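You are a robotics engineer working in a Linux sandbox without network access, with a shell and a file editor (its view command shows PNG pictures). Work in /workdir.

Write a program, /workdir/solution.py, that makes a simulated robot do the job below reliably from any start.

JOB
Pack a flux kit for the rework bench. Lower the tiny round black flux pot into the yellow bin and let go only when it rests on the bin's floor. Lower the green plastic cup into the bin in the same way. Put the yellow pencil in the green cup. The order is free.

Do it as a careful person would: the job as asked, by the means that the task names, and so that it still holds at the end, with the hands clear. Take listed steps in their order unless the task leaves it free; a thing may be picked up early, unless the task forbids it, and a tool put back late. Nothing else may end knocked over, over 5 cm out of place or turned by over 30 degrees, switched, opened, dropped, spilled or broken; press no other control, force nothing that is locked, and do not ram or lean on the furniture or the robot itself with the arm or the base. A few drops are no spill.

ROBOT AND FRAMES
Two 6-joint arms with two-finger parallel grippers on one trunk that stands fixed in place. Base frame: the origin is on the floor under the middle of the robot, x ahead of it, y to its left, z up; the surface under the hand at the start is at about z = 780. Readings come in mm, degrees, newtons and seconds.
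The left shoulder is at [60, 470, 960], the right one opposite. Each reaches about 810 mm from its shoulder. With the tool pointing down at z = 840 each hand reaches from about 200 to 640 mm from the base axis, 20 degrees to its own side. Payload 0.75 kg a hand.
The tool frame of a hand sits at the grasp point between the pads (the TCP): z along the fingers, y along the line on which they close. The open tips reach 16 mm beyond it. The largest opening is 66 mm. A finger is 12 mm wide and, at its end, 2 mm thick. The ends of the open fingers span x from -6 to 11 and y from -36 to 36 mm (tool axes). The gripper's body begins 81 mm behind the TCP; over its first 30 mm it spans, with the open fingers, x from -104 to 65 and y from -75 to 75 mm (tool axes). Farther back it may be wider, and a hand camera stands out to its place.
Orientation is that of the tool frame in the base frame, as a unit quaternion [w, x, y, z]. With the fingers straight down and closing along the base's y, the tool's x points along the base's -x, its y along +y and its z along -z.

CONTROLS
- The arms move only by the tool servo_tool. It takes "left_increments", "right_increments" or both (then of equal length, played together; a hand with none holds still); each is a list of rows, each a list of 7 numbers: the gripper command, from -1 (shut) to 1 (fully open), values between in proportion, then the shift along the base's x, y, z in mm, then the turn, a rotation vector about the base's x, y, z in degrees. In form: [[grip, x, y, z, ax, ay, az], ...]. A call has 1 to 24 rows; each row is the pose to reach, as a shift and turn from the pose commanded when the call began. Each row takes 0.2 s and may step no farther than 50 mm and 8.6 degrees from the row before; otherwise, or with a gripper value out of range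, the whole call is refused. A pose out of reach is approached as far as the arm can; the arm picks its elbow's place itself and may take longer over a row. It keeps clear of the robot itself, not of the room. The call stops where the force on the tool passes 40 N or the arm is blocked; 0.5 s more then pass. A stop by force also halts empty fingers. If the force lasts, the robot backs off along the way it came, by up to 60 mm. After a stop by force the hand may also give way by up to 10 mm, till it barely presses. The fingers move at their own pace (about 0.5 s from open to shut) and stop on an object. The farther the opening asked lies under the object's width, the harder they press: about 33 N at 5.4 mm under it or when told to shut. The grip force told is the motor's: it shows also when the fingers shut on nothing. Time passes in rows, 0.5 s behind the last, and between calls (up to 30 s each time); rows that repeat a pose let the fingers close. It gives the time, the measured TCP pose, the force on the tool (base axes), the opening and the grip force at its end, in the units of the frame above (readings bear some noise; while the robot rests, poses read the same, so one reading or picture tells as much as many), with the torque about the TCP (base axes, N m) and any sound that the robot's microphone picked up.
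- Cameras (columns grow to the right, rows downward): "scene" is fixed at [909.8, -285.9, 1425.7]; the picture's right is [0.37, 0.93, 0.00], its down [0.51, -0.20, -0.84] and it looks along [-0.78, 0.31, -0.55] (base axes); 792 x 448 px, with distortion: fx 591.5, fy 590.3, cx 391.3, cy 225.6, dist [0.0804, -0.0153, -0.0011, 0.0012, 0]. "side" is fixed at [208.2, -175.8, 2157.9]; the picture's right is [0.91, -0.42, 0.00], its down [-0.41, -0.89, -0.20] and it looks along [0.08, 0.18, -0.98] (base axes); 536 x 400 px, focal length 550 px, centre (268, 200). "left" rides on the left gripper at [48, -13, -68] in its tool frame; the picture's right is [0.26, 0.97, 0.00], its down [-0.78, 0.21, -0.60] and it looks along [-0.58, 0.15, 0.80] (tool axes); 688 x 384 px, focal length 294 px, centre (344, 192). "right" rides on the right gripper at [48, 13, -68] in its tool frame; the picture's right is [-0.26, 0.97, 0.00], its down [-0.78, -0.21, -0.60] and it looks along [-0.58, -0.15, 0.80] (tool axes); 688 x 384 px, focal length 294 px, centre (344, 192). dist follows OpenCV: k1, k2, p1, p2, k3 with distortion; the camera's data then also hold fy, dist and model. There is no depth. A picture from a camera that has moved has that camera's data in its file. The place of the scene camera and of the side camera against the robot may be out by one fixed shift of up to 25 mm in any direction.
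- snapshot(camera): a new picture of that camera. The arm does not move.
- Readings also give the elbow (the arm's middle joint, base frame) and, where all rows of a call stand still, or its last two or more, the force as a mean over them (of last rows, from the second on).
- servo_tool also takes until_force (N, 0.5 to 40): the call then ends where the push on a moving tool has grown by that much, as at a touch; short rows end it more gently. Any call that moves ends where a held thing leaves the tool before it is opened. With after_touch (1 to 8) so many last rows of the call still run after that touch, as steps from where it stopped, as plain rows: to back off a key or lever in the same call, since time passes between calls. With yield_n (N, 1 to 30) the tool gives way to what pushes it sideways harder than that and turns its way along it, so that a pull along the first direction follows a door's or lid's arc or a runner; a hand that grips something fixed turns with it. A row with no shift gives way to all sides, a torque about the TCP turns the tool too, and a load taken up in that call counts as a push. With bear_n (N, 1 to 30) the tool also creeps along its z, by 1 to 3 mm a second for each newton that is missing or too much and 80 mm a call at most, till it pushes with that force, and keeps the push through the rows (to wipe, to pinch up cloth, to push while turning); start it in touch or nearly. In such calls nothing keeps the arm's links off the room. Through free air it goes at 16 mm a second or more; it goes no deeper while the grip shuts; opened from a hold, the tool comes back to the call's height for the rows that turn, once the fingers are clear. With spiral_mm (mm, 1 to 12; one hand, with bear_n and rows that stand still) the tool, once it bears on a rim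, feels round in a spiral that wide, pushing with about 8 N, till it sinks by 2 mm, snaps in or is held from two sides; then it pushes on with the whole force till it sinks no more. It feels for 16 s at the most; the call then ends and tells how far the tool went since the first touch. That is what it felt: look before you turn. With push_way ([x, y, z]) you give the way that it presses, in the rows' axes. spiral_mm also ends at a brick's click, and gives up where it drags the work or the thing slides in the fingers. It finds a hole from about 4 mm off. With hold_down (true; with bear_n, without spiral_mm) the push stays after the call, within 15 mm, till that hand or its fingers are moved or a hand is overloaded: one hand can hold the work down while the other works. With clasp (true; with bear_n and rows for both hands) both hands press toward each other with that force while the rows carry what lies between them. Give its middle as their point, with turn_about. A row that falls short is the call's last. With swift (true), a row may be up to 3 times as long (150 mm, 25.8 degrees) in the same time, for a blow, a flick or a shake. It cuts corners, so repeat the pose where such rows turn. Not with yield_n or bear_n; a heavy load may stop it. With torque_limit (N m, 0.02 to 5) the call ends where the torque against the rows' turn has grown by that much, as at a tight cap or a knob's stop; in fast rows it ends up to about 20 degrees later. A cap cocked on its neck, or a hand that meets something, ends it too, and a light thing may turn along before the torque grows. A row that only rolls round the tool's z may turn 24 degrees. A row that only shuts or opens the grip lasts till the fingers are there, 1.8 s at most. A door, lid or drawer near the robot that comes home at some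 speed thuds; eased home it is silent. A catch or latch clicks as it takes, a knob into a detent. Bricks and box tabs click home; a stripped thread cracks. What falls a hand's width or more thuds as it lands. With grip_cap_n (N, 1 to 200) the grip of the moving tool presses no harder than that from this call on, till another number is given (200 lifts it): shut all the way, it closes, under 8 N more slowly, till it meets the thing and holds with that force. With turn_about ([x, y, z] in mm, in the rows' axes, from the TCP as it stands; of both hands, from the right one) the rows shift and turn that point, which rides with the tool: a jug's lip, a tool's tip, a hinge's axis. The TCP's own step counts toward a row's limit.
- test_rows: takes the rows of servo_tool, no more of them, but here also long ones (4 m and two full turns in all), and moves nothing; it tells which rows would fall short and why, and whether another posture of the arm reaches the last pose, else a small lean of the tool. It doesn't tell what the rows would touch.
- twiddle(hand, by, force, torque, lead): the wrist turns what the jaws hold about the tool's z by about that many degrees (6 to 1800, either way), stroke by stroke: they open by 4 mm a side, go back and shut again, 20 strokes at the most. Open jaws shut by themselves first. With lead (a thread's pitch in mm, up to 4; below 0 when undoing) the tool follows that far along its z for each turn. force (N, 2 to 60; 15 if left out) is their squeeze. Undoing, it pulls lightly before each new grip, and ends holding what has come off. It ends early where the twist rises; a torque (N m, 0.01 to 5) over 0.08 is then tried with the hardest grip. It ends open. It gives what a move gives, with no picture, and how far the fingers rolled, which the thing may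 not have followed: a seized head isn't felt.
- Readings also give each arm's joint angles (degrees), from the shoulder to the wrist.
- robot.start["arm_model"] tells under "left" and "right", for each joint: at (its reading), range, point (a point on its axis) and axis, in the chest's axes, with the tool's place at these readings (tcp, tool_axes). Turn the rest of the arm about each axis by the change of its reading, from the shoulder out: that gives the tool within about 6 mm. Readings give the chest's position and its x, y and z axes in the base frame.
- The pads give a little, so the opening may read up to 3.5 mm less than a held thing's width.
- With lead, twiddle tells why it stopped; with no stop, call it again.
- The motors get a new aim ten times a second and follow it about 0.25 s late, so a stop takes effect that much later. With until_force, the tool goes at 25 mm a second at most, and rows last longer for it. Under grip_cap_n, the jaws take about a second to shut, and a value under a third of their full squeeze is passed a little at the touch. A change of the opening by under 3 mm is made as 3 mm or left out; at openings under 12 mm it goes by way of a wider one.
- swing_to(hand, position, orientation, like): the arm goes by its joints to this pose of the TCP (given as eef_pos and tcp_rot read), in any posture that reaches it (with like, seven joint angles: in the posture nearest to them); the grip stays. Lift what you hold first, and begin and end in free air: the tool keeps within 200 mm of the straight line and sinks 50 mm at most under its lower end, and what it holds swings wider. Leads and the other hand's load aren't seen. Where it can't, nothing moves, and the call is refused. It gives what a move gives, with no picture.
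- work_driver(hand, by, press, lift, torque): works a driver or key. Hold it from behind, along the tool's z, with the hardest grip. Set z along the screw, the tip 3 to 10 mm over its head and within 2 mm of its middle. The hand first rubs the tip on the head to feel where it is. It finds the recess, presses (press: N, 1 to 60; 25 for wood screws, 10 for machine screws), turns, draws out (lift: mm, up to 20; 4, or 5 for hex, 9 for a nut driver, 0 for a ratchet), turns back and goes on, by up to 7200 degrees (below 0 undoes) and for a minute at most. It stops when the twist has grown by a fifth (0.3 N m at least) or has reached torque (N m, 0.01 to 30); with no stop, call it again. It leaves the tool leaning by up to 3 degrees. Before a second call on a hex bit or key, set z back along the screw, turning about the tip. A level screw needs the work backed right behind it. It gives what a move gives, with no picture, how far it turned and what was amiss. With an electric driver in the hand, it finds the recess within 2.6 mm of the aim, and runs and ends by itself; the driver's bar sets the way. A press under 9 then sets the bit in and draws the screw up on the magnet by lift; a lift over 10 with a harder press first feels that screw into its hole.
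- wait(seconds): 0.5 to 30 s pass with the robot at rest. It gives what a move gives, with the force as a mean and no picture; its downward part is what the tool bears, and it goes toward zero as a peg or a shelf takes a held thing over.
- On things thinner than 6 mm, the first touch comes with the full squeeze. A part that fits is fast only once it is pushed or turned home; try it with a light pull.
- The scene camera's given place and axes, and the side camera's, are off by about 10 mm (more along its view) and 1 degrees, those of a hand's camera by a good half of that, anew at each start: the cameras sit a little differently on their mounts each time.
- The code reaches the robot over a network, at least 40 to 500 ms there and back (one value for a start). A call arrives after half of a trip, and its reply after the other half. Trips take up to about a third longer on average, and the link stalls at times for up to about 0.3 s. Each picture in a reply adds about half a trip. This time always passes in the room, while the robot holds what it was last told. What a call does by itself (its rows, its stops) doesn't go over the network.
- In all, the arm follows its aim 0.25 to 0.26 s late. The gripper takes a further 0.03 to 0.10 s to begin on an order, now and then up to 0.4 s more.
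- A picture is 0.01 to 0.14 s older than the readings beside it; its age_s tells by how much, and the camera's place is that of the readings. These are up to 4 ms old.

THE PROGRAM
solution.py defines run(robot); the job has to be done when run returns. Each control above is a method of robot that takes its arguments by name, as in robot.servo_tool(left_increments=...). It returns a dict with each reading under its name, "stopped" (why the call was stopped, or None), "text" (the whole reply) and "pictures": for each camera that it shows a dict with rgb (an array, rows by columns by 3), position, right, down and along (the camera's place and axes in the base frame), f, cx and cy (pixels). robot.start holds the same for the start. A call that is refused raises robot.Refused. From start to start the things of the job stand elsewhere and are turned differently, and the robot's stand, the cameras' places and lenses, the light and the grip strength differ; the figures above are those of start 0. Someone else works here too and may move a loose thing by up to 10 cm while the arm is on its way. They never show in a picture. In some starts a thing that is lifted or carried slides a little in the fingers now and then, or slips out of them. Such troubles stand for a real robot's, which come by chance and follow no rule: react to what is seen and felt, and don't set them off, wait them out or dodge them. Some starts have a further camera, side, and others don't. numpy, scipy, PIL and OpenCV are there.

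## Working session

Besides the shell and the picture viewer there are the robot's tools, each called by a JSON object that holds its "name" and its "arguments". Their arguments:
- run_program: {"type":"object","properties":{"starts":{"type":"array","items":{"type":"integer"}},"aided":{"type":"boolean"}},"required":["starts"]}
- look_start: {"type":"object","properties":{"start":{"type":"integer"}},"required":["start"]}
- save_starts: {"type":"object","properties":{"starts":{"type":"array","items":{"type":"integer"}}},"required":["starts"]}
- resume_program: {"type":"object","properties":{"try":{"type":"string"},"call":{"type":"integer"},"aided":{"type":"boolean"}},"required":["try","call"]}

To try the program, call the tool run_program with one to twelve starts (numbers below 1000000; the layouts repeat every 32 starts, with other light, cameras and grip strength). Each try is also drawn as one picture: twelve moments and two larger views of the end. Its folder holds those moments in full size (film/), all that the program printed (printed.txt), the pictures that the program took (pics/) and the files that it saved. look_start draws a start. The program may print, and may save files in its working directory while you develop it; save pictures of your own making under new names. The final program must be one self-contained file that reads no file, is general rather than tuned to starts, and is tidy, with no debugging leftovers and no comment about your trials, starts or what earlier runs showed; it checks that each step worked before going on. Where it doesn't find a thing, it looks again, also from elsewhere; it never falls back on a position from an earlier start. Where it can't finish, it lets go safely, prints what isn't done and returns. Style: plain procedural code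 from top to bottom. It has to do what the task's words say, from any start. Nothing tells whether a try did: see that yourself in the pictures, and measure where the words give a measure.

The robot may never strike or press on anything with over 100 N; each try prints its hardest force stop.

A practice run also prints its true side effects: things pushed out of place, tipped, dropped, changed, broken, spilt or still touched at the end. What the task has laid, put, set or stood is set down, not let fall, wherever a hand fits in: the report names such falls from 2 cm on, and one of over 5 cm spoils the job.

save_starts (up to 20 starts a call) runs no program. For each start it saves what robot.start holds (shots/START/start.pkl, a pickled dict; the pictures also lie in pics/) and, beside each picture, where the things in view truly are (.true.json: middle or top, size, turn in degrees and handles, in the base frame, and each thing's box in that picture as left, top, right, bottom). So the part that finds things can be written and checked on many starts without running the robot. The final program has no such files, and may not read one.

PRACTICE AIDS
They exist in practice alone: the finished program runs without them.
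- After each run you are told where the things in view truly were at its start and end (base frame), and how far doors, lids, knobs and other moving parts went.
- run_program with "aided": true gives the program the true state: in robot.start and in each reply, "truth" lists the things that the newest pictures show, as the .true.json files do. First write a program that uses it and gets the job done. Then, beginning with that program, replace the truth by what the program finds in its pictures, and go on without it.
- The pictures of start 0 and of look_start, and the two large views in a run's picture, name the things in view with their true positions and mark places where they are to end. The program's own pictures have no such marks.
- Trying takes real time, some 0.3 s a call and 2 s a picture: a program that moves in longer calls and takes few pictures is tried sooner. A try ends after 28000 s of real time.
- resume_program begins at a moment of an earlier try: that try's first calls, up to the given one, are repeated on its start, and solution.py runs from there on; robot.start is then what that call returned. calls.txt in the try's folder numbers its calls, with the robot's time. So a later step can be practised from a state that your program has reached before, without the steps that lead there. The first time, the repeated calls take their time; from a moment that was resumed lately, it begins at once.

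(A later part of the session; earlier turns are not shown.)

```bash
cd /workdir && cat src/d_plan.py src/e_move.py
```

```text
# ---------------------------------------------------------------- choosing poses

SAFE = TABLE + 160        # whatever stays above this clears all things on the near part of the table
OPEN = {"pot": 46.0, "pencil": 34.0, "cup": 36.0}       # finger gaps for going round each thing
LOOSE = {"pot": 36.0, "pencil": 15.0, "cup": 24.0}      # and for letting it go
PAD_X = 3.2               # middle of the pads along the tool's x
CAMERA = {"right": np.array([48.0, 13, -68]), "left": np.array([48.0, -13, -68])}       # in the tool frame
# Boxes of the gripper's body in the tool frame: rail, its top plate, motor, camera housing and its lower corner.
BODY = [(-17, 17, -75, 75, -97, -70), (-30, 30, -35, 35, -97, -90), (-40, 12, -16, 16, -130, -84),
        (-113, -62, -22, 22, -137, -113), (-108, -92, -22, 22, -113, -94)]


def hand_points(hand, gap):
    """Points on the fingers, and points on the rest of the hand, in the tool frame."""
    body = [np.array(list(itertools.product(*(np.linspace(a, b, int((b - a) / 30) + 2)
                                              for a, b in np.reshape(box, (3, 2)))))) for box in BODY]
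    ball = unit(np.array([p for p in itertools.product((-1.0, 0, 1), repeat=3) if any(p)]))
    body.append(CAMERA[hand] + [5, 0, -9] + 15 * ball)
    body += [circle(42, z, 10) for z in (-130, -170, -210, -240)]
    return np.vstack([finger_corners(gap, side) for side in (-1, 1)]), np.vstack(body)


def beside_or_above(sideways, upward):
    """Distance from an upright prism, given the distances from its outline and from its top."""
    return np.hypot(np.maximum(sideways, 0), np.maximum(upward, 0)) + np.minimum(np.maximum(sideways, upward), 0)


def clearance(points, into=(), around=("bin", "cup")):
    """Distance of points from the robot's stand and from the things that they are to go into or around.
    All of these count as solid from their top down, so the way straight up from a clear point is clear too."""
    x, y, z = np.moveaxis(points, -1, 0)
    gaps = [beside_or_above(x - 195, z - 840), beside_or_above(np.hypot(x - 60, abs(y) - 470) - 100, z - 1020)]
    for name in {*into, *around} & set(world):
        u, v, w = np.moveaxis(local(points, world[name]), -1, 0)
        if name == "bin":
            sideways = (np.minimum.reduce([70 - abs(u), v + 112, 100 - v]) if name in into
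                        else beside_or_above(abs(u) - 75, abs(v) - 118))
            gaps.append(beside_or_above(sideways, w - 125))
        elif name == "cup":
            inner = np.interp(w, [0, CUP_HEIGHT], [CUP_FOOT, CUP_TOP]) - 2.3
            gaps.append(beside_or_above(inner - np.hypot(u, v) if name in into else np.hypot(u, v) - CUP_TOP,
                                        w - CUP_HEIGHT))
        else:
            gaps.append(beside_or_above(np.hypot(u, v) - POT_RADIUS, w - POT_HEIGHT))
    return np.minimum.reduce(gaps)


def clutter_clearance(points):
    cells = ((points[..., :2] - MAP[0]) / 4)[..., ::-1]
    return np.minimum.reduce([beside_or_above(sample(image, cells), points[..., 2] - top)
                              for top, image in state["clutter"]])


def raised(rotations, positions, points):
    """Poses lifted as far as needed for the given tool-frame points to stay above the safe height."""
    lowest = positions[..., 2] + (rotations[..., 2, :] @ points.T).min(-1)
    return positions + np.maximum(SAFE - lowest, 0)[..., None] * UP


def within_reach(hand, rotations, positions):
    """Poses drawn in towards the shoulder, at the same height, where the arm would be nearly straight."""
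    arm = arms[hand]
    wrist = positions - arm["hand"] * rotations[..., 2] - arm["shoulder"]
    most = np.sqrt(np.maximum((arm["upper"] + arm["fore"] - 16) ** 2 - wrist[..., 2:] ** 2, 0))
    level = wrist * [1, 1, 0]
    return positions - unit(level) * np.maximum(np.linalg.norm(level, axis=-1, keepdims=True) - most, 0)


def rate_poses(hand, rotations, positions, gap, load=NOTHING, carried=NOTHING, wanted=18.0, **obstacles):
    """Scores poses by their clearance, up to the wanted one, and by the arm's room to its limits.
    Poses that touch something, or that the arm can't reach from above, score minus infinity."""
    fingers, body = hand_points(hand, gap)
    points = np.vstack([body, fingers, load])
    above = raised(rotations, positions, np.vstack([points, carried]))
    drawn_in = within_reach(hand, rotations, above)
    room = np.minimum(inverse(hand, rotations, positions)[1],
                      inverse(hand, rotations, drawn_in)[1] + 6 - 0.2 * np.linalg.norm(above - drawn_in, axis=1))
    scores = np.full(len(room), -np.inf)
    fit = np.flatnonzero(room > 8)
    for some in np.array_split(fit, len(fit) // 1000 + 1):
        spots = positions[some, None] + points @ np.swapaxes(rotations[some], 1, 2)
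        free = np.minimum(clearance(spots, **obstacles).min(1), 2 * (spots[:, :len(body), 2].min(1) - TABLE - 4))
        scores[some] = np.where(free > 0.2 * wanted, 20 * np.minimum(free / wanted, 1) + 0.01 * free
                                + 0.5 * np.minimum(room[some], 14) + 0.02 * room[some], -np.inf)
        if not obstacles.get("into"):
            scores[some] += 0.8 * np.minimum(clutter_clearance(spots).min(1) - 14, 0)
    return scores


def combinations(*ranges):
    return [axis.ravel() for axis in np.meshgrid(*ranges, indexing="ij")]


def best_of(hand, rotations, positions, scores):
    """The best of the scored poses as a plan (score, rotation, position), but none that proved to be blocked."""
    for blocked_hand, rotation, position in state["blocked"]:
        alike = (np.linalg.norm(positions - position, axis=1) < 25) & ((rotations * rotation).sum((1, 2)) > 2.9)
        scores = np.where(alike & (blocked_hand == hand), -np.inf, scores)
    best = scores.argmax()
    return scores[best], rotations[best], positions[best]


def pinch_point(rotations, height, tip_gap):
    """The point on the pads' middle line that is at a height over the table when the tips are tip_gap over it."""
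    up = rotations[..., 2, :]
    corner = np.minimum(up[..., 0] * FINGER[0, 1], up[..., 0] * FINGER[0, 2]) + up[..., 2] * FINGER[0, 0]
    depth = (corner + height - tip_gap - up[..., 0] * PAD_X) / up[..., 2]
    return np.stack([np.full(depth.shape, PAD_X), np.zeros(depth.shape), depth], -1)


def tcp_for(rotations, point, target):
    """Where the TCP has to be for a point of the tool frame to lie on a target."""
    return target - np.einsum("...ij,...j->...i", rotations, np.broadcast_to(point, rotations.shape[:-1]))


def in_bin(name):
    return name in world and over_bin(world[name][:3])


def bin_round(name):
    """What a hand has to go into to get at a thing."""
    return ("bin",) if in_bin(name) else ()


def free_spots(near, count, around):
    """The spots of the table next to a point that have room to put something down on for a while.
    They keep farther from the table's edge than any of the things has been seen."""
    x, y = combinations(np.arange(min(place[0] for place in world.values()) + 30, 560, 20), np.arange(-440, 441, 20))
    spots = np.c_[x, y, np.full(len(x), TABLE)]
    crowded = np.minimum(clearance(spots, around=around), clutter_clearance(spots)) < 55
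    return spots[np.lexsort([np.linalg.norm(spots - near, axis=1), crowded])[:count]]


def pot_pinch(yaw, pitch, feet):
    rotations = facing(yaw, pitch)
    return rotations, tcp_for(rotations, pinch_point(rotations, 14, 8.5), feet + 14 * UP)


def plan_pot_pick(hand, pitch):
    poses = pot_pinch(np.arange(0, 360, 5), pitch, world["pot"][:3])
    return best_of(hand, *poses, rate_poses(hand, *poses, OPEN["pot"], into=bin_round("pot")))


def plan_pot_set(hand, pitch):
    """Where to set the pot down in the bin: away from where the cup will best go."""
    yaw, u, v = combinations(np.arange(0, 360, 10), np.arange(-48, 49, 4.0), np.arange(-36, 25, 10.0))
    feet = placed(np.c_[u, v, np.full(len(u), BIN_FLOOR - TABLE)], world["bin"])
    poses = pot_pinch(world["bin"][3] + yaw, pitch, feet)
    scores = rate_poses(hand, *poses, OPEN["pot"], into=("bin",))
    return best_of(hand, *poses, scores + 0.01 * (np.linalg.norm(feet - arms["left"]["shoulder"], axis=1) - 650))


def pencil_pinch(way, pitch, spots, roll=0.0):
    """Poses with the tips on the table at spots under the pencil, the hand leaning back from the given way."""
    rotations = turn("z", way + 180 * (pitch > 0)) @ turn("x", roll) @ facing(0, pitch)
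    corner = np.stack(np.broadcast_arrays(np.interp(pitch, [-15, 15], FINGER[0, [2, 1]]), 0, FINGER[0, 0]), -1)
    return rotations, tcp_for(rotations, corner, spots)


def plan_pencil_pick(hand):
    """A grip near one end with the hand leaning along the pencil, so that it can be stood nearly upright.
    The more the hand leans, and the nearer the end it holds, the deeper the pencil reaches into the cup."""
    by_point, pitch = combinations([0, 1], [-50, -45, -40, 35, 40])
    way = world["pencil"][3] + 180 * by_point
    spots = world["pencil"][:3] - heading(way) * (PENCIL_LENGTH / 2 - 10 - 2 * by_point)[:, None]
    poses = pencil_pinch(way, pitch, spots)
    scores = rate_poses(hand, *poses, OPEN["pencil"], wanted=14)
    return best_of(hand, *poses, scores + 0.4 * (abs(pitch) - 50) - 3 * by_point)


def plan_pencil_move(hand):
    """Plans to take the pencil in whatever way there is room for, and to lay it where the leaning grip has room."""
    spots = free_spots(world["pencil"][:3], 60, ("bin", "cup", "pot"))
    ways, spot = combinations(np.arange(0, 360, 20), np.arange(len(spots)))
    spots = spots[spot]
    later = (rate_poses(hand, *pencil_pinch(ways, -50, spots - 32 * heading(ways)), OPEN["pencil"])
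             - 0.01 * np.linalg.norm(spots - world["pencil"][:3], axis=1))
    flip, pitch, roll, along = combinations([0, 180], range(-45, 31, 15), range(-16, 17, 8), range(-26, 27, 13))
    way = world["pencil"][3]
    takes = pencil_pinch(way + flip, pitch, world["pencil"][:3] + along[:, None] * heading(way), roll)
    awkward = 0.05 * abs(pitch) + 0.1 * abs(along) + 0.3 * abs(roll)
    take = best_of(hand, *takes, rate_poses(hand, *takes, OPEN["pencil"], wanted=14) - awkward)
    k = np.linalg.norm(takes[1] - take[2], axis=1).argmin()
    lays = pencil_pinch(ways + flip[k], pitch[k], spots + along[k] * heading(ways), roll[k])
    lay = best_of(hand, *lays, (rate_poses(hand, *lays, OPEN["pencil"]) + later) / 2)
    return min(take[0], lay[0]), take, lay


def plan_pencil_set(hand, ends):
    """A pose that stands the pencil, whose ends are given in the tool frame, as deep in the cup as the fingers fit.
    From a cup's height above it, the fingers must not hide the cup's rim from the camera."""
    yaw, lean, aside, drop = combinations(np.arange(0, 360, 15), [12, 16, 20, 24, 28], [10, 14, 18, 22],
                                          np.arange(2, 30, 3.0))
    span = ends[1] - ends[0]
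    side = np.sign(-span[0])
    rotations = facing(yaw, np.degrees(np.arctan2(-span[0], span[2])) - side * lean)
    ahead = side * (np.linalg.norm(span) * np.sin(np.radians(lean)) - aside)
    spots = world["cup"][:3] + heading(yaw) * ahead[:, None] + (CUP_FLOOR + drop)[:, None] * UP
    positions = tcp_for(rotations, ends[1], spots)
    scores = rate_poses(hand, rotations, positions, LOOSE["pencil"], pencil_points(ends), wanted=6,
                        into=("cup", *bin_round("cup")))
    sight = np.einsum("ni,nij->nj", world["cup"][:3] - positions, rotations) - CAMERA[hand]
    hidden = np.maximum(-0.58 - sight[:, 0] / sight[:, 2], 0)
    return best_of(hand, rotations, positions, scores - 0.8 * drop - 80 * hidden)


def rim_pinch(pitch, side):
    """The cup's points in the tool frame when the fingers pinch its wall squarely, just under the rim."""
    slope = np.degrees(np.arctan2(CUP_TOP - CUP_FOOT, CUP_HEIGHT))
    rotation = turn("x", -side * slope) @ facing(0, pitch)
    spot = np.array([0, side * (CUP_TOP - 2.3), CUP_HEIGHT - 10])
    return (SHAPES["cup"][0] - tcp_for(rotation, pinch_point(rotation, 12, 0), spot)) @ rotation


def stood(load, yaw, feet):
    """Poses that stand a cup, given by its points in the tool frame, upright on the feet."""
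    foot = load[:24].mean(0)
    axis = unit(load[24:].mean(0) - foot)
    ahead = unit(np.cross([0, 1, 0], axis))
    rotations = turn("z", yaw) @ np.array([ahead, np.cross(axis, ahead), axis])
    return rotations, tcp_for(rotations, foot, feet)


def plan_cup_pick(hand, load):
    poses = stood(load, np.arange(0, 360, 10), world["cup"][:3])
    return best_of(hand, *poses, rate_poses(hand, *poses, OPEN["cup"], carried=load, into=bin_round("cup"),
                                            around=("bin",)))


def plan_cup_set(hand, load):
    yaw, u, v = combinations(np.arange(0, 360, 15), np.arange(-20, 21, 10.0), np.arange(-60, 51, 10.0))
    feet = placed(np.c_[u, v, np.full(len(u), BIN_FLOOR - TABLE)], world["bin"])
    poses = stood(load, yaw, feet)
    scores = rate_poses(hand, *poses, LOOSE["cup"], load, wanted=24, into=("bin",), around=("pot",))
    if in_bin("pot"):
        scores[np.linalg.norm(feet - world["pot"][:3], axis=1) < CUP_FOOT + POT_RADIUS] = -np.inf
    return best_of(hand, *poses, scores)


def plan_cup_move(hand, load):
    """Where to stand the cup on the table so that the other hand can take it from there too."""
    shoulder = arms[other_hand(hand)]["shoulder"]
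    spots = free_spots(shoulder, 400, ("bin", "pot"))
    yaw, spot = combinations(np.arange(0, 360, 30), np.arange(len(spots)))
    poses = stood(load, yaw, spots[spot])
    scores = rate_poses(hand, *poses, OPEN["cup"], load, wanted=28, around=("bin",))
    return best_of(hand, *poses, scores - 0.1 * np.maximum(np.linalg.norm(spots - shoulder, axis=1)[spot] - 540, 0))


def plan_look(hand, target, earlier):
    """A pose from which the hand's camera sees a spot from above, from another side than in the earlier views."""
    yaw, pitch = combinations(np.arange(0, 360, 15), [-30, -15, 0, 15])
    rotations = facing(yaw, pitch)
    sight = rotations @ unit(np.array([-0.3, -0.008 * CAMERA[hand][1], 1.0]))
    eyes = target - sight * ((SAFE + 110 + 25 * (len(earlier) % 3) - target[2]) / -sight[:, 2])[:, None]
    positions = tcp_for(rotations, CAMERA[hand], eyes)
    scores = rate_poses(hand, rotations, positions, MAX_GAP) - 25 * (1 + sight[:, 2])
    if (abs(local(target, world["bin"])[:2]) > (75, 118)).any():
        ray = target - sight[:, None] * np.linspace(25, 160, 10)[:, None]
        scores += 0.5 * np.minimum(clearance(ray, around=("bin",)).min(1) - 25, 0)
    for view in earlier:
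        scores -= 8 * np.maximum(rotations[:, :2, 0] @ view["tool"][0][:2, 0], 0)
    return best_of(hand, rotations, positions, scores)


# ---------------------------------------------------------------- moving

HELD = {"pot": (14.0, 24.0), "pencil": (3.0, 9.5), "cup": (0.7, 12.0)}      # finger gaps that each thing leaves
SQUEEZE = {"pot": 200, "pencil": 12, "cup": 200}       # caps on the grip force; a hard grip would flip the pencil away


def play(hand, steps, **options):
    """One call with rows of shifts and turns. Returns whether it ran to its end."""
    rows = np.c_[np.full(len(steps), arms[hand]["grip"]), steps]
    try:
        state["reply"] = state["robot"].servo_tool(**{hand + "_increments": np.round(rows, 3).tolist()}, **options)
    except state["robot"].Refused:
        return False
    return not state["reply"]["stopped"]


def servo(hand, rotations, positions):
    """Leads the tool through true poses. The rows count from where it is read to be, which makes up for its sag."""
    rotation, position = forward(hand, inverse(hand, rotations, positions)[0] - arms[hand]["offsets"])
    now_rotation, now_position = read_pose(hand)
    turns = Rotation.from_matrix(rotation @ now_rotation.T).as_rotvec(degrees=True)
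    return play(hand, np.c_[position - now_position, turns])


def set_gap(hand, gap, **options):
    arms[hand]["grip"] = 2 * gap / MAX_GAP - 1
    play(hand, np.zeros((2, 6)), **options)


def has_lost(hand):
    """Whether the fingers are no longer held apart by the thing that the hand should hold."""
    name = arms[hand]["holds"]
    return name is not None and finger_gap(hand) < HELD[name][0]


def overhead(hand, rotations, positions):
    """Poses lifted so that the hand and its load pass over the things on the table."""
    points = np.vstack([*hand_points(hand, MAX_GAP), arms[hand]["load"]])
    return within_reach(hand, rotations, raised(rotations, positions, points))


def path(hand, start, goal, pace, high):
    """Row poses on the line between two poses. The tool turns the way its joints allow, about the upright if it can."""
    share = np.linspace(0, 1, 161)[:, None]
    first, last = inverse(hand, *start)[0], inverse(hand, *goal)[0]
    by_joints = forward(hand, first + share * (last - first))[0]
    swing = np.degrees(np.unwrap(np.arctan2(by_joints[:, 1, 1], by_joints[:, 0, 1])))
    swing -= swing[0]
    rest = Rotation.from_matrix(start[0].T @ turn("z", -swing[-1]) @ goal[0]).as_rotvec()
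    upright = turn("z", share[:, 0] * swing[-1]) @ start[0] @ Rotation.from_rotvec(share * rest).as_matrix()
    for rotations in (upright, by_joints):
        positions = (overhead if high else within_reach)(hand, rotations, start[1] + share * (goal[1] - start[1]))
        positions += np.maximum(1 - 10 * share, 0) * (start[1] - positions[0])
        room = inverse(hand, rotations, positions)[1]
        if room.min() > min(room[0], room[-1], 4) - 2:
            break
    turned = Rotation.from_matrix(rotations[1:] @ np.swapaxes(rotations[:-1], 1, 2)).magnitude()
    shifted = np.linalg.norm(np.diff(positions, axis=0), axis=1)
    rows = np.r_[0, np.cumsum(np.maximum(shifted / pace, np.degrees(turned) / (pace / 5.5)) + 1e-6)]
    picks = np.searchsorted(rows, np.linspace(0, rows[-1], int(np.ceil(rows[-1])) + 1)[1:] - 1e-9)
    return rotations[picks], positions[picks]


def glide(hand, rotation, position, pace=30.0, high=False):
    """Moves to a pose by pace mm a row. Returns whether nothing stopped it."""
    for _ in range(8):
        rotations, positions = path(hand, tool_pose(hand), (rotation, position), pace, high)
        if len(positions) <= 24:
            return servo(hand, rotations, positions)
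        if not servo(hand, rotations[:20], positions[:20]):
            break
    return False


def rise(hand):
    """Goes straight up till the hand and its load are clear of all things."""
    rotation, position = tool_pose(hand)
    above = overhead(hand, rotation, position)
    for _ in range(3):
        if tool_pose(hand)[1][2] < above[2] - 8:
            glide(hand, rotation, above + 12 * UP, 20.0)


def travel(hand, rotation, position):
    """Goes up, and then over to above a pose. Returns False where it is stopped twice or loses its load."""
    for pace in (25.0 if arms[hand]["holds"] else 30.0, 15.0):
        rise(hand)
        if has_lost(hand):
            break
        if glide(hand, rotation, overhead(hand, rotation, position), pace, True):
            return not has_lost(hand)
    return False


def upward_force(hand):
    return state["reply"][hand + "_contact_force"][2]


def lower(hand, rotation, position, height):
    """Goes down to a height over a pose in ever shorter stages, each of which corrects the one before.
    Returns False where something is in the way."""
    for stage in [h for h in (150, 125, 100, 80, 60, 45, 30, 18, 10, 4) if h > height + 2] + [height] * 3:
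        goal = position + stage * UP
        if tool_pose(hand)[1][2] - goal[2] > (1.5 if stage < 15 else 5):
            free = glide(hand, rotation, goal, float(np.clip(stage / 4, 5, 15)))
            if has_lost(hand):
                return False
            if not free or (tool_pose(hand)[1][2] - goal[2] > 3 and upward_force(hand) > 15):
                state["blocked"].append((hand, rotation, position))
                return False
    return True


def touch_down(hand, depth, ease=0.0):
    """Sinks in small steps till something bears the hand: it then stays behind and feels a push beyond the joints'
    friction. Takes back the steps that it stayed behind, and by ease more. Returns whether it came to rest so."""
    heights = [tool_pose(hand)[1][2]]
    while heights[0] - heights[-1] < depth and len(heights) < depth + 8:
        if not play(hand, [[0, 0, -1.5, 0, 0, 0]]) or has_lost(hand):
            break
        heights.append(tool_pose(hand)[1][2])
        sunk = heights[-4:][0] - heights[-1]
        if len(heights) > 3 and upward_force(hand) - 1.5 * sunk > 8.7:
            play(hand, [[0, 0, 4.5 - sunk + ease, 0, 0, 0]])
            return True
    return False


def look(hand):
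    """Takes a picture with a hand's camera once the arm has come to rest."""
    state["reply"] = state["robot"].wait(seconds=0.5)
    return make_view(hand, state["robot"].snapshot(camera=hand)["pictures"][hand])


def mirrored(hand, x, y, z, yaw, pitch, roll):
    """A pose given for the right hand, or its mirror image for the left."""
    side = 1 if hand == "right" else -1
    return facing(side * yaw, pitch, side * roll), np.array([x, side * y, z], float)


PARK = (280, -470, 1120, 80, -35, 0)      # out of the other arm's way, with the bin in sight
SURVEY = [(250, -380, 1050, 0, 22, 0), (420, -380, 1060, 25, 18, -15), (330, -330, 1000, 80, -8, 0),
          (470, -230, 1040, 115, 5, 10), (330, -60, 1030, 40, -18, 0), (280, -130, 1080, 0, 10, 0),
          (400, -130, 1030, -35, 12, 12), (300, -250, 1000, -55, -15, -5), (270, -270, 1010, 10, -22, 10)]


def park(hand):
    rotation, position = mirrored(hand, *PARK)
    if arms[hand]["holds"]:
        rotations = turn("z", np.arange(0, 360, 30)) @ tool_pose(hand)[0]
        rotation = rotations[inverse(hand, rotations, position)[1].argmax()]
    if np.linalg.norm(tool_pose(hand)[1] - position) > 40:
        travel(hand, rotation, position)


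def survey():
    """Each hand in turn pictures its half of the table from many sides, a little differently each time."""
    views, change = [], np.array([20, 0, 0, 15, 0, 0]) * (0, 1, -1)[state["surveys"] % 3]
    state["surveys"] += 1
    for hand in HANDS:
        park(other_hand(hand))
        for pose in SURVEY:
            travel(hand, *mirrored(hand, *(pose + change)))
            views.append(look(hand))
    return views
```

```bash
cd /workdir && cat src/f_job.py devtail.py build.sh ev.py t33.py t50.py t51.py t54.py dev.py
```

```text
# ---------------------------------------------------------------- keeping track of the things

AREA = np.array([[210.0, -540.0], [640.0, 540.0]])


def note(name, place):
    world[name] = np.array(place, float)
    world[name][2] = BIN_FLOOR if name in ("pot", "cup") and in_bin(name) else TABLE


def find(name, views, low, high):
    """Looks for a thing in views, within a rectangle of the table, and notes its place. Returns whether it is there."""
    low, high = np.maximum(low, AREA[0]), np.minimum(high, AREA[1])
    if name == "pencil":
        place = find_pencil(views, low, high)
    elif name == "pot":
        place = find_pot(views, low, high, BIN_FLOOR)
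        place = find_pot(views, low, high, TABLE) if place is None else place
    else:
        place = find_vessel(name, views, low, high)
    if place is not None:
        note(name, place)
    return place is not None


def get_bearings():
    """Surveys the table, calibrates the arms on these views and finds the things. Returns whether the bin is there."""
    views = []
    for _ in range(2):
        views += survey()
        if calibrate(views) > 40 and find("bin", views, *AREA):
            for name in ("cup", "pot", "pencil"):
                find(name, views, *AREA)
            map_clutter(views)
            return True
    return False


def look_for(name, views, hands=HANDS):
    """Adds a view of a thing's last place, by the hand that gets the best one. Returns whether the views show it."""
    target = np.r_[np.clip(world[name][:2], *AREA), TABLE]
    plans = {hand: plan_look(hand, target, views) for hand in hands}
    hand = max(hands, key=lambda hand: plans[hand][0])
    park(other_hand(hand))
    if np.isfinite(plans[hand][0]):
        travel(hand, *plans[hand][1:])
    views.append(look(hand))
    return find(name, views, target[:2] - 140, target[:2] + 140)


def locate(name, hands=HANDS):
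    """Finds a thing anew near its last place, from up to three sides. Returns the last view, or None if it is gone."""
    views = []
    return views[-1] if name in world and any(look_for(name, views, hands) for _ in range(3)) else None


def search(name):
    """Finds a thing near its last place, or else anywhere on the table. Returns whether it was found."""
    if locate(name):
        return True
    views = survey()
    for other in ("bin", "cup"):
        find(other, views, *AREA)
    return find(name, views, *AREA) and locate(name) is not None


def check_bin(hand):
    """The idle hand looks from its rest whether the bin has been moved, and if so finds it and what is in it anew.
    Returns whether it stands where it stood."""
    idle = other_hand(hand)
    park(idle)
    views = [look(idle)]
    if not bin_has_moved(views[0]):
        return True
    hands, before = (idle,) if arms[hand]["holds"] else HANDS, world["bin"]
    inside = {name: local(world[name][:3], before) for name in ("pot", "cup")
              if in_bin(name) and name != arms[hand]["holds"]}
    for _ in range(3):
        look_for("bin", views, hands)
    if np.linalg.norm(world["bin"][:2] - before[:2]) < 12:
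        state["alarm"] += 0.05      # it was a false alarm, which must not hold the job up again and again
    for name, spot in inside.items():
        world[name][:3] = placed(spot, world["bin"])
        locate(name, hands)
    park(idle)
    return False


def has_shifted(hand):
    """Looks how a held cup hangs in the fingers now. Returns whether that has changed by much."""
    if arms[hand]["holds"] != "cup":
        return False
    before = arms[hand]["load"]
    arms[hand]["load"] = fit_held_cup(look(hand), look(other_hand(hand)), before)
    return np.linalg.norm(arms[hand]["load"] - before, axis=1).max() > 14


# ---------------------------------------------------------------- taking and setting down

def approach(hand, name, plan, heights):
    """Goes down towards a thing and looks at it from two heights. Returns the planned pose, corrected by what
    was seen, or None where the thing isn't there any more or the way is blocked."""
    score, rotation, position = plan
    park(other_hand(hand))
    if np.isinf(score) or not travel(hand, rotation, position):
        return None
    for height, most in zip(heights, (12, 5)):
        if not (check_bin(hand) and lower(hand, rotation, position, height)):
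            return None
        place = fit_edges(name, world[name], look(hand))
        if place is None:
            return None
        shift = place[:3] - world[name][:3]
        if name == "pencil":
            shift -= heading(place[3]) * (shift @ heading(place[3]))
        if np.linalg.norm(shift) > most:
            return None
        world[name][:3] += shift
        position = position + shift
    return rotation, position


def take(hand, name, plan):
    """Grips a thing and lifts it. Returns whether the hand holds it."""
    set_gap(hand, OPEN[name])
    pose = approach(hand, name, plan, (50, 28))
    if pose is None or not lower(hand, *pose, 6 if name == "pencil" else 0):
        return False
    set_gap(hand, HELD[name][1] + 4)
    if name == "pencil" and not touch_down(hand, 12, ease=4):
        return False
    set_gap(hand, 0, grip_cap_n=SQUEEZE[name])
    state["put"].discard(name)
    if not HELD[name][0] < finger_gap(hand) < HELD[name][1]:
        set_gap(hand, OPEN[name])
        return False
    rotation, position = tool_pose(hand)
    arms[hand].update(holds=name, load=(placed(SHAPES[name][0], world[name]) - position) @ rotation)
    rise(hand)
    has_shifted(hand)
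    return not has_lost(hand)


def load_points(hand):
    rotation, position = tool_pose(hand)
    return position + arms[hand]["load"] @ rotation.T


def let_go(hand):
    """Opens the fingers, notes where that leaves the thing, and draws the hand up and clear."""
    name = arms[hand]["holds"]
    if name:
        note(name, np.r_[load_points(hand).mean(0), world[name][3]])
        set_gap(hand, LOOSE[name])
    arms[hand].update(holds=None, load=NOTHING)
    rise(hand)
    set_gap(hand, MAX_GAP)


def set_down(hand, planner):
    """Carries what the hand holds to where the planner wants it as things stand, and lowers it.
    Lets go only once it is felt to rest there, as low as it should. Returns whether it did."""
    margin = 18 if arms[hand]["holds"] == "cup" else 9
    for _ in range(5):
        score, *pose = planner()
        if np.isinf(score) or not travel(hand, *pose):
            break
        if has_shifted(hand) or not check_bin(hand):
            continue
        if not all(lower(hand, *pose, height) and check_bin(hand) for height in (60, margin)):
            continue
        if touch_down(hand, margin + 12) and load_points(hand)[:, 2].min() < BIN_FLOOR + 11:
            let_go(hand)
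            return True
        state["blocked"].append((hand, *pose))
    return False


def give_up(hand, planner):
    """Frees the hand after a failed step. What it still holds goes back to the table, or else straight down."""
    if arms[hand]["holds"] and not has_lost(hand) and not set_down(hand, planner):
        touch_down(hand, tool_pose(hand)[1][2] - TABLE)
    let_go(hand)


# ---------------------------------------------------------------- the steps of the job

def best_grip(grips, plan_pick, plan_set):
    """Of grips (hand, lean, how the thing is held), the one that best suits both taking and setting down."""
    scores = []
    for hand, pitch, hold in grips:
        score = plan_pick(hand, hold)[0]
        scores.append(min(score, plan_set(hand, hold)[0]) + 0.1 * pitch if np.isfinite(score) else score)
    return max(scores), *grips[np.argmax(scores)][::2]


def pack_pot():
    grips = [(hand, pitch, pitch) for hand in HANDS for pitch in (-15, -22, -30)]
    score, hand, pitch = best_grip(grips, plan_pot_pick, plan_pot_set)
    if np.isinf(score):
        return
    pick = plan_pot_pick(hand, pitch)
    if take(hand, "pot", pick) and set_down(hand, lambda: plan_pot_set(hand, pitch)):
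        state["put"].add("pot")
    else:
        give_up(hand, lambda: pick)


def move_pencil():
    """Lays the pencil where there is room for the leaning grip."""
    plans = {hand: plan_pencil_move(hand) for hand in HANDS}
    hand = max(HANDS, key=lambda hand: plans[hand][0])
    score, pick, lay = plans[hand]
    if np.isfinite(score) and not (take(hand, "pencil", pick) and set_down(hand, lambda: lay)):
        give_up(hand, lambda: pick)


def put_in_cup(hand):
    """Looks how the pencil hangs in the fingers, stands it in the cup and lets go. Returns whether it got there."""
    gripped = np.array([arms[hand]["load"][:6].mean(0), arms[hand]["load"][-6:].mean(0)]) * [1, 0, 1]
    gripped = gripped[np.argsort(np.linalg.norm(gripped, axis=1))]
    for _ in range(4):
        view = None if has_lost(hand) else locate("cup", (hand,))
        if view is None or has_lost(hand):
            break
        ends = fit_held_pencil(view, gripped)
        arms[hand]["load"] = pencil_points(ends)
        pose = approach(hand, "cup", plan_pencil_set(hand, ends), (108, 45))
        if pose is not None and lower(hand, *pose, 0):
            let_go(hand)
            return True
    return False


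def pack_pencil():
    plans = {hand: plan_pencil_pick(hand) for hand in HANDS}
    hand = max(HANDS, key=lambda hand: plans[hand][0] + min(plan_look(hand, world["cup"][:3], [])[0] - 22, 0))
    if plans[hand][0] < 18:
        move_pencil()
        return
    if take(hand, "pencil", plans[hand]):
        state["put"].add("pencil")      # even if it slips out on the way, it may end up in the cup
        if put_in_cup(hand):
            return
    give_up(hand, lambda: plans[hand])


def pack_cup():
    """Sets the cup into the bin, or first nearer to the other hand where no hand reaches both."""
    grips = [(hand, pitch, rim_pinch(pitch, side))
             for hand in HANDS for pitch in (0, -15, -30, -40) for side in (1, -1)]
    for plan_set in (plan_cup_set, plan_cup_move):
        score, hand, load = best_grip(grips, plan_cup_pick, plan_set)
        if score > 10:
            break
    if np.isinf(score):
        return
    held = take(hand, "cup", plan_cup_pick(hand, load))
    if not (held and set_down(hand, lambda: plan_set(hand, arms[hand]["load"]))):
        give_up(hand, lambda: plan_cup_move(hand, arms[hand]["load"]))
    elif plan_set is plan_cup_set:
        state["put"].add("cup")


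def is_packed(name):
    """Whether a thing was put in its place and is seen to be there; the cup has to stand upright."""
    views = []
    while name in state["put"] and len(views) < 3:
        if name == "pencil":
            if look_for("cup", views) and pencil_in_cup(views[-1]):
                return True
        elif look_for(name, views):
            if not in_bin(name):
                break
            if name == "pot" or fit_edges(name, world[name], views[-1]) is not None:
                return True
    return False


def pack(name, step):
    """Tries a step of the job, each time after finding its things anew. Returns whether it is seen to be done."""
    for _ in range(8):
        if is_packed(name):
            return True
        found = all(search(thing) for thing in (("cup", "pencil") if name == "pencil" else (name,)))
        if not found or (name in state["put"] and in_bin(name)):
            break
        step()
    return is_packed(name)


def run(robot):
    state.update(robot=robot, reply=robot.start, surveys=0, alarm=1.05, blocked=[], put=set())
    arms.update({hand: read_arm(robot.start, hand) for hand in HANDS})
    pot = pencil = cup = False
    if get_bearings():
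        for _ in range(2):      # the second round checks the cup's load and makes up for what is still open
            pot = pot or pack("pot", pack_pot)
            pencil = pack("pencil", pack_pencil)
            cup = pack("cup", pack_cup)
    for hand in HANDS:
        park(hand)
    undone = [words for done, words in ((pot, "the flux pot is not seen lowered into the bin"),
                                        (pencil, "the pencil is not seen in the cup"),
                                        (cup, "the cup is not seen lowered into the bin")) if not done]
    print("Not done: " + "; ".join(undone) if undone else "The flux kit is packed.")


# ---- development logging
import pickle as _pickle, time as _time, copy as _copy
_notes=[];_seen=[]
class _Spy:
    def __init__(s, robot):
        s.r=robot; s.start=robot.start; s.Refused=robot.Refused; s.log=[('start',{},robot.start)]
    def __getattr__(s,name):
        def call(**kw):
            try: out=getattr(s.r,name)(**kw)
            except s.r.Refused as e:
                s.log.append((name,kw,'REFUSED '+str(e))); raise
            s.log.append((name,kw,out)); return out
        return call
def _small(x):
    if isinstance(x,dict) and 'rgb' in x: return 'view%d'%x.setdefault('n',len(_seen)-1) if 'n' in x or not _seen.append(0) else ''
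    if isinstance(x,(list,tuple)): return [_small(y) for y in x]
    if callable(x): return 'fn'
    return _copy.deepcopy(x)
_depth=[0]
def _wrap(name):
    f=globals()[name]
    def g(*a,**k):
        n={'f':name,'a':_small(a),'k':_small(list(k.items())),'c0':len(state['spy'].log),'d':_depth[0]};_notes.append(n);t=_time.process_time()
        _depth[0]+=1
        try: r=f(*a,**k)
        finally: _depth[0]-=1
        n.update(r=_small(r),c1=len(state['spy'].log),cpu=_time.process_time()-t,world=_copy.deepcopy(world),debug=state.pop('debug',None))
        if a and isinstance(a[0],str) and a[0] in HANDS and not name.startswith('plan_'):
            n.update(pose=tool_pose(a[0]),gap=finger_gap(a[0]),force=state['reply'][a[0]+'_contact_force'],load=arms[a[0]]['load'],stopped=state['reply'].get('stopped'))
        return r
    globals()[name]=g
import inspect as _inspect
_names=list(globals())
for _n in ['calibrate','glide','rise','travel','lower','touch_down','set_gap','look','survey','fit_edges','fit_held_cup','fit_held_pencil','bin_has_moved','pencil_in_cup']+[n for n in _names if n.startswith('plan_') and n!='plan_look']+[n for n in _names[_names.index('survey')+1:] if not n.startswith('_') and n not in('run','note','load_points','best_grip') and _inspect.isfunction(globals()[n])]: _wrap(_n)
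_run=run
def run(robot):
    spy=_Spy(robot); state['spy']=spy
    try: _run(spy)
    finally:
        _pickle.dump(spy.log,open('log.pkl','wb'))
        _pickle.dump({'arms':arms,'world':world,'notes':_notes,'clutter':state.get('clutter')},open('end.pkl','wb'))
#!/bin/sh
cd /workdir; cat src/*.py > solution.py; [ "$1" = final ] || cat devtail.py >> solution.py; python -c "import solution"
# notable true events of aided runs: things that move while not held, or slide in the hand; failed steps
from dev import *
def events(run):
    L=pickle.load(open(run+'/log.pkl','rb'));E=pickle.load(open(run+'/end.pkl','rb'))
    arms.update(E['arms']);last={};out=[];prev=None;N=E['notes']
    def where(k):
        return '/'.join(n['f'] for n in N if n['c0']<=k<n.get('c1',1e9) and n['f'] not in('glide','pack'))
    for n in N:
        if n['f']=='calibrate': out.append((0,f"calib {n['r']}")) if n['r']<400 else 0
        elif n['f']=='bin_has_moved':
            if n.get('r'): out.append((n['c0'],f"bin_has_moved {n['debug']}"))
        elif n['f']=='has_shifted':
            if n.get('r'): out.append((n['c0'],'cup SHIFTED'))
        elif 'c1' not in n: out.append((n['c0'],'UNFINISHED '+n['f']))
        elif (n['r'] is False or n['r'] is np.False_ or (n['r'] is None and n['f'] in('fit_edges','approach','locate'))) and n['f'] not in('glide','pack_pencil','pack_cup','pack_pot','give_up','move_pencil','take','approach','has_shifted','find') and not(n['f']=='is_packed' and n['c0']==n['c1']):
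            out.append((n['c0'],f"FAIL {n['f']} {[a for a in n['a'] if isinstance(a,str)]} {np.round(np.hstack(n['debug']),2) if n['debug'] and n['f'] in('fit_edges','pencil_in_cup') else ''}"))
        if n['f']=='lower' and n.get('r') and n['a'][3]<20:
            e=n['pose'][1]-n['a'][2]-UP*n['a'][3]
            if np.hypot(*e[:2])>3.5 or abs(e[2])>4.5: out.append((n['c1']-1,f"{where(n['c0'])} h={n['a'][3]} err {e.round(1)}"))
    for k,(name,kw,d) in enumerate(L):
        if isinstance(d,str): out.append((k,d[:150]));continue
        if 'left_eef_pos' not in d: continue
        state['reply']=d
        if d.get('stopped'): out.append((k,f"{where(k)} STOP {d['stopped'][:110]}"))
        snd=[l for l in d.get('text','').split('\n') if 'sound' in l or 'heard' in l]
        if snd: out.append((k,f"{snd}"))
        T=d.get('truth') or [];T=T['things'] if isinstance(T,dict) else T
        for t in T:
            nm=t['name'].split()[-1]
            if t['name'] not in('parts bin','flux pot','plastic cup','pencil','glue box'): continue
            c=np.array(t['centre']);rel={h:(c-tool_pose(h)[1])@tool_pose(h)[0] for h in HANDS}
            held=[h for h in HANDS if np.linalg.norm(rel[h])<90 and finger_gap(h)<23 and not(nm=='cup' and 'pack_pencil' in where(k)) and not(nm=='pencil' and c[2]>815 and ('pack_cup' in where(k) or 'let_go' in where(k))) and nm not in('bin','box') and (nm=='pot')==(finger_gap(h)>15.5)]
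            if nm in last:
                c0,rel0,held0,t0,k0,R0=last[nm]
                if held and held0:
                    h=held[0];turned=np.degrees(Rotation.from_matrix(tool_pose(h)[0]@R0[h].T).magnitude())
                    if np.linalg.norm(rel[h]-rel0[h])>4+0.25*turned or abs(t['tilt']-t0['tilt'])>8+turned and nm!='pencil': out.append((k,f"{where(k)}: {nm} in hand {rel0[h].round()}->{rel[h].round()} tilt {t0['tilt']}->{t['tilt']} gap {finger_gap(h)}"))
                elif nm=='pencil' and c[2]>815 and ('pack_cup' in where(k) or np.linalg.norm(c-c0)<19): pass
                elif nm=='cup' and 'take/set_gap' in where(k) and np.linalg.norm(c-c0)<9 and t['tilt']<10: pass
                elif nm=='pencil' and 'put_in_cup/let_go' in where(k) and abs(c[2]-820)<4 and c0[2]<850: pass
                elif np.linalg.norm(c-c0)>(9 if nm=='cup' and 'let_go' in where(k) else 2.5) or abs(c[2]-c0[2])>3.5 or abs(t['tilt']-t0['tilt'])>8 and nm!='pencil':
                    out.append((k,f"{where(k)}: {nm} {c0.astype(int).tolist()}->{c.astype(int).tolist()} yaw {t0['yaw']:.0f}->{t['yaw']:.0f} tilt {t0['tilt']}->{t['tilt']}"+(f' (last seen {k0})' if k-k0>2 else '')))
            last[nm]=(c,rel,held,t,k,{h:tool_pose(h)[0] for h in HANDS})
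    return [f'  {k} {s}' for k,s in sorted(out,key=lambda x:x[0])]
for r in sys.argv[1:]:
    for run in sorted(glob.glob('/workdir/runs/'+r)):
        print('\n'.join([run.split('/')[-1]]+events(run)))
# replays the find() calls for a thing with the current detectors
from dev import *
name=sys.argv[2];full={'pot':'flux pot','pencil':'pencil','cup':'plastic cup','bin':'parts bin'}[name]
from multiprocessing import Pool
def job(run):
    L,E=loadn(run);out=[];N=E['notes']
    # views in the order of their numbers
    for i,n in enumerate(N):
        if n['f']!='find' or n['a'][0]!=name: continue
        nums=[int(a[4:]) for a in n['a'][1]]
        vs=[views[k] for k in nums]
        world.clear();world.update({k:v.copy() for k,v in n['world'].items()})
        if len(vs)>=18 and n['c0']<60: world.pop(name,None)
        t=time.process_time();ok=find(name,vs,*n['a'][2:4]);t=time.process_time()-t
        T=[v['truth'][full] for v in vs if full in v['truth']]
        e=np.linalg.norm(world[name][:2]-n['world'][name][:2]) if ok and name in n['world'] else -1
        out.append(f"{n['c0']}:{len(vs)}v {'T' if n['r'] else 'F'}>{'T' if ok else 'F'}"+(f" d{e:.0f}" if e>2 else '')+(f' cpu{t:.0f}' if t>8 else '')+('' if T else '(unseen)'))
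    return run.split('/')[-1]+' '+' | '.join(out)
with Pool(2) as p:
    for s in p.imap(job,sorted(glob.glob('/workdir/runs/'+sys.argv[1]))): print(s)
# cache survey views of all job runs
from dev import *
import glob,os
for run in sorted(glob.glob('/workdir/runs/0[12]*_*')):
    out='cache/'+os.path.basename(run)+'.pkl'
    if os.path.exists(out) or not os.path.exists(run+'/end.pkl') or not os.path.exists(run+'/log.pkl'): continue
    try:
        L,E=loadn(run);N=E['notes']
        cal=[n for n in N if n['f']=='calibrate'][0]
    except Exception as e:
        print(run,'skip',repr(e)[:60]);continue
    vs=[v for v in views if v['call']<cal['c1']]
    if len(vs)!=18 or not any(v['truth'] for v in vs): print(run,'skip',len(vs));continue
    T={}
    for v in vs: T.update(v['truth'])
    pickle.dump({'views':[{k:v[k] for k in ('hand','rgb','f','centre','told','joints','read','gap','truth')} for v in vs],'arms':{h:{k:E['arms'][h][k] for k in ('sign','shoulder','upper','bend','fore','hand','limits','offsets','mount')} for h in HANDS},'T':T},open(out,'wb'))
from dev import *
def loadcache(name,cal=False):
    D=pickle.load(open('/workdir/cache/'+name+'.pkl','rb'));world.clear()
    for h in HANDS:
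        arms[h]=dict(D['arms'][h])
        if not cal: arms[h].update(offsets=np.zeros(6),mount=np.zeros(6))
    for v in D['views']: place_view(v)
    return D['views'],D['T']
if __name__=='__main__':
    vs,T=loadcache(sys.argv[1])
    tile([v['rgb'] for v in vs],3,scale=0.6)
from t51 import *
import os
for f in sorted(glob.glob('cache/'+sys.argv[1]+'.pkl'))[int(sys.argv[2])::int(sys.argv[3])]:
    name=os.path.basename(f)[:-4]
    vs,T=loadcache(name,True);old={h:np.r_[arms[h]['offsets'],arms[h]['mount']] for h in HANDS}
    vs,T=loadcache(name);t=time.time();n=calibrate(vs);t=time.time()-t
    d=np.array([np.r_[arms[h]['offsets'],arms[h]['mount']]-old[h] for h in HANDS])
    s=''
    for k,key in (('bin','parts bin'),('cup','plastic cup'),('pot','flux pot'),('pencil','pencil')):
        s+=f" {k} "+(str((world[k][:2]-T[key]['centre'][:2]).round().astype(int)) if find(k,vs,*AREA) and key in T else 'NONE')
    print(name,n,f'{t:.0f}s','dj1',d[:,0].round(1),'dj',abs(d[:,1:6]).max().round(1),'dm',abs(d[:,9:]).max().round(1),s,flush=True)
import glob,pickle,time,sys,json
for _f in sorted(glob.glob('/workdir/src/*.py')): exec(compile(open(_f).read(),_f,'exec'))
views=[]
np.set_printoptions(precision=2,suppress=True,linewidth=200)
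def load_old(run):
    L=pickle.load(open(run+'/log.pkl','rb'));st=L[0][1];views.clear();world.clear()
    for h in HANDS: arms[h]=read_arm(st,h)
    for tag,d in L:
        if tag=='snap':
            for h in HANDS:
                if h in d['pictures']:
                    state['reply']=d['reading'];views.append(make_view(h,d['pictures'][h]))
    return L
def tile(ims,cols,out='v/a.png',scale=1):
    ims=[cv2.resize(i,None,fx=scale,fy=scale,interpolation=cv2.INTER_AREA if scale<1 else cv2.INTER_CUBIC) if scale!=1 else i for i in ims]
    ims=[np.dstack([i]*3) if i.ndim==2 else i for i in ims]
    h=max(i.shape[0] for i in ims);w=max(i.shape[1] for i in ims);rows=(len(ims)+cols-1)//cols
    M=np.zeros((rows*h,cols*w,3),np.uint8)
    for k,i in enumerate(ims): M[k//cols*h:k//cols*h+i.shape[0],k%cols*w:k%cols*w+i.shape[1]]=i
    cv2.imwrite(out,M[...,::-1])
def load(run):
    L=pickle.load(open(run+'/log.pkl','rb'));st=L[0][2];views.clear();world.clear()
    for h in HANDS: arms[h]=read_arm(st,h)
    state['reply']=st
    for k,(name,kw,d) in enumerate(L):
        if isinstance(d,str): continue
        if name=='snapshot':
            if kw['camera'] in HANDS: views.append(make_view(kw['camera'],d['pictures'][kw['camera']])); views[-1]['call']=k
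        elif 'left_eef_pos' in d: state['reply']=d
    return L
def truth(s):
    T={}
    for f in glob.glob(f'/workdir/shots/{int(s)%32}/pics/*.true.json'):
        for t in json.load(open(f))['things']: T.setdefault(t['name'],t)
    return T
def loadc(s):
    cal={}
    for f in ('calA.pkl','calB.pkl'): cal.update(pickle.load(open('/workdir/'+f,'rb')))
    L=load(f'/workdir/runs/006_start{s}')
    for h in HANDS: arms[h]['offsets'],arms[h]['mount']=cal[(s,h)]
    for v in views: place_view(v)
    return L
STARTS=(0,1,2,5,6,9,12,14,16,18)
def loadn(run):
    """a run of the job program, with its calibration"""
    run=run if '/' in run else '/workdir/runs/'+run
    L=load(run);E=pickle.load(open(run+'/end.pkl','rb'))
    for h in HANDS: arms[h].update(offsets=E['arms'][h]['offsets'],mount=E['arms'][h]['mount'])
    for v in views:
        place_view(v)
        v['truth']={t['name']:t for t in (L[v['call']][2].get('truth') or [])} if not isinstance(L[v['call']][2].get('truth'),dict) else {t['name']:t for t in L[v['call']][2]['truth']['things']}
    state['clutter']=E['clutter'];state['blocked']=[]
    return L,E
def ang(R):
    return np.round(Rotation.from_matrix(R@np.diag([-1.,1,-1])).as_euler('ZYX',degrees=True)).astype(int).tolist()
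```

```bash
cd /workdir && ./build.sh && df -h . | tail -1 && ls runs | tail -30
```

```text
/dev/vda        252G   11G   71G  14% /
022_start80
022_start81
022_start83
022_start96
022_start97
022_start98
023_start100
023_start101
023_start102
023_start103
023_start104
023_start105
023_start106
023_start107
023_start69
023_start79
023_start97
023_start99
024_start20
024_start21
024_start22
024_start23
024_start24
024_start25
024_start26
024_start27
024_start28
024_start29
024_start30
024_start31
```

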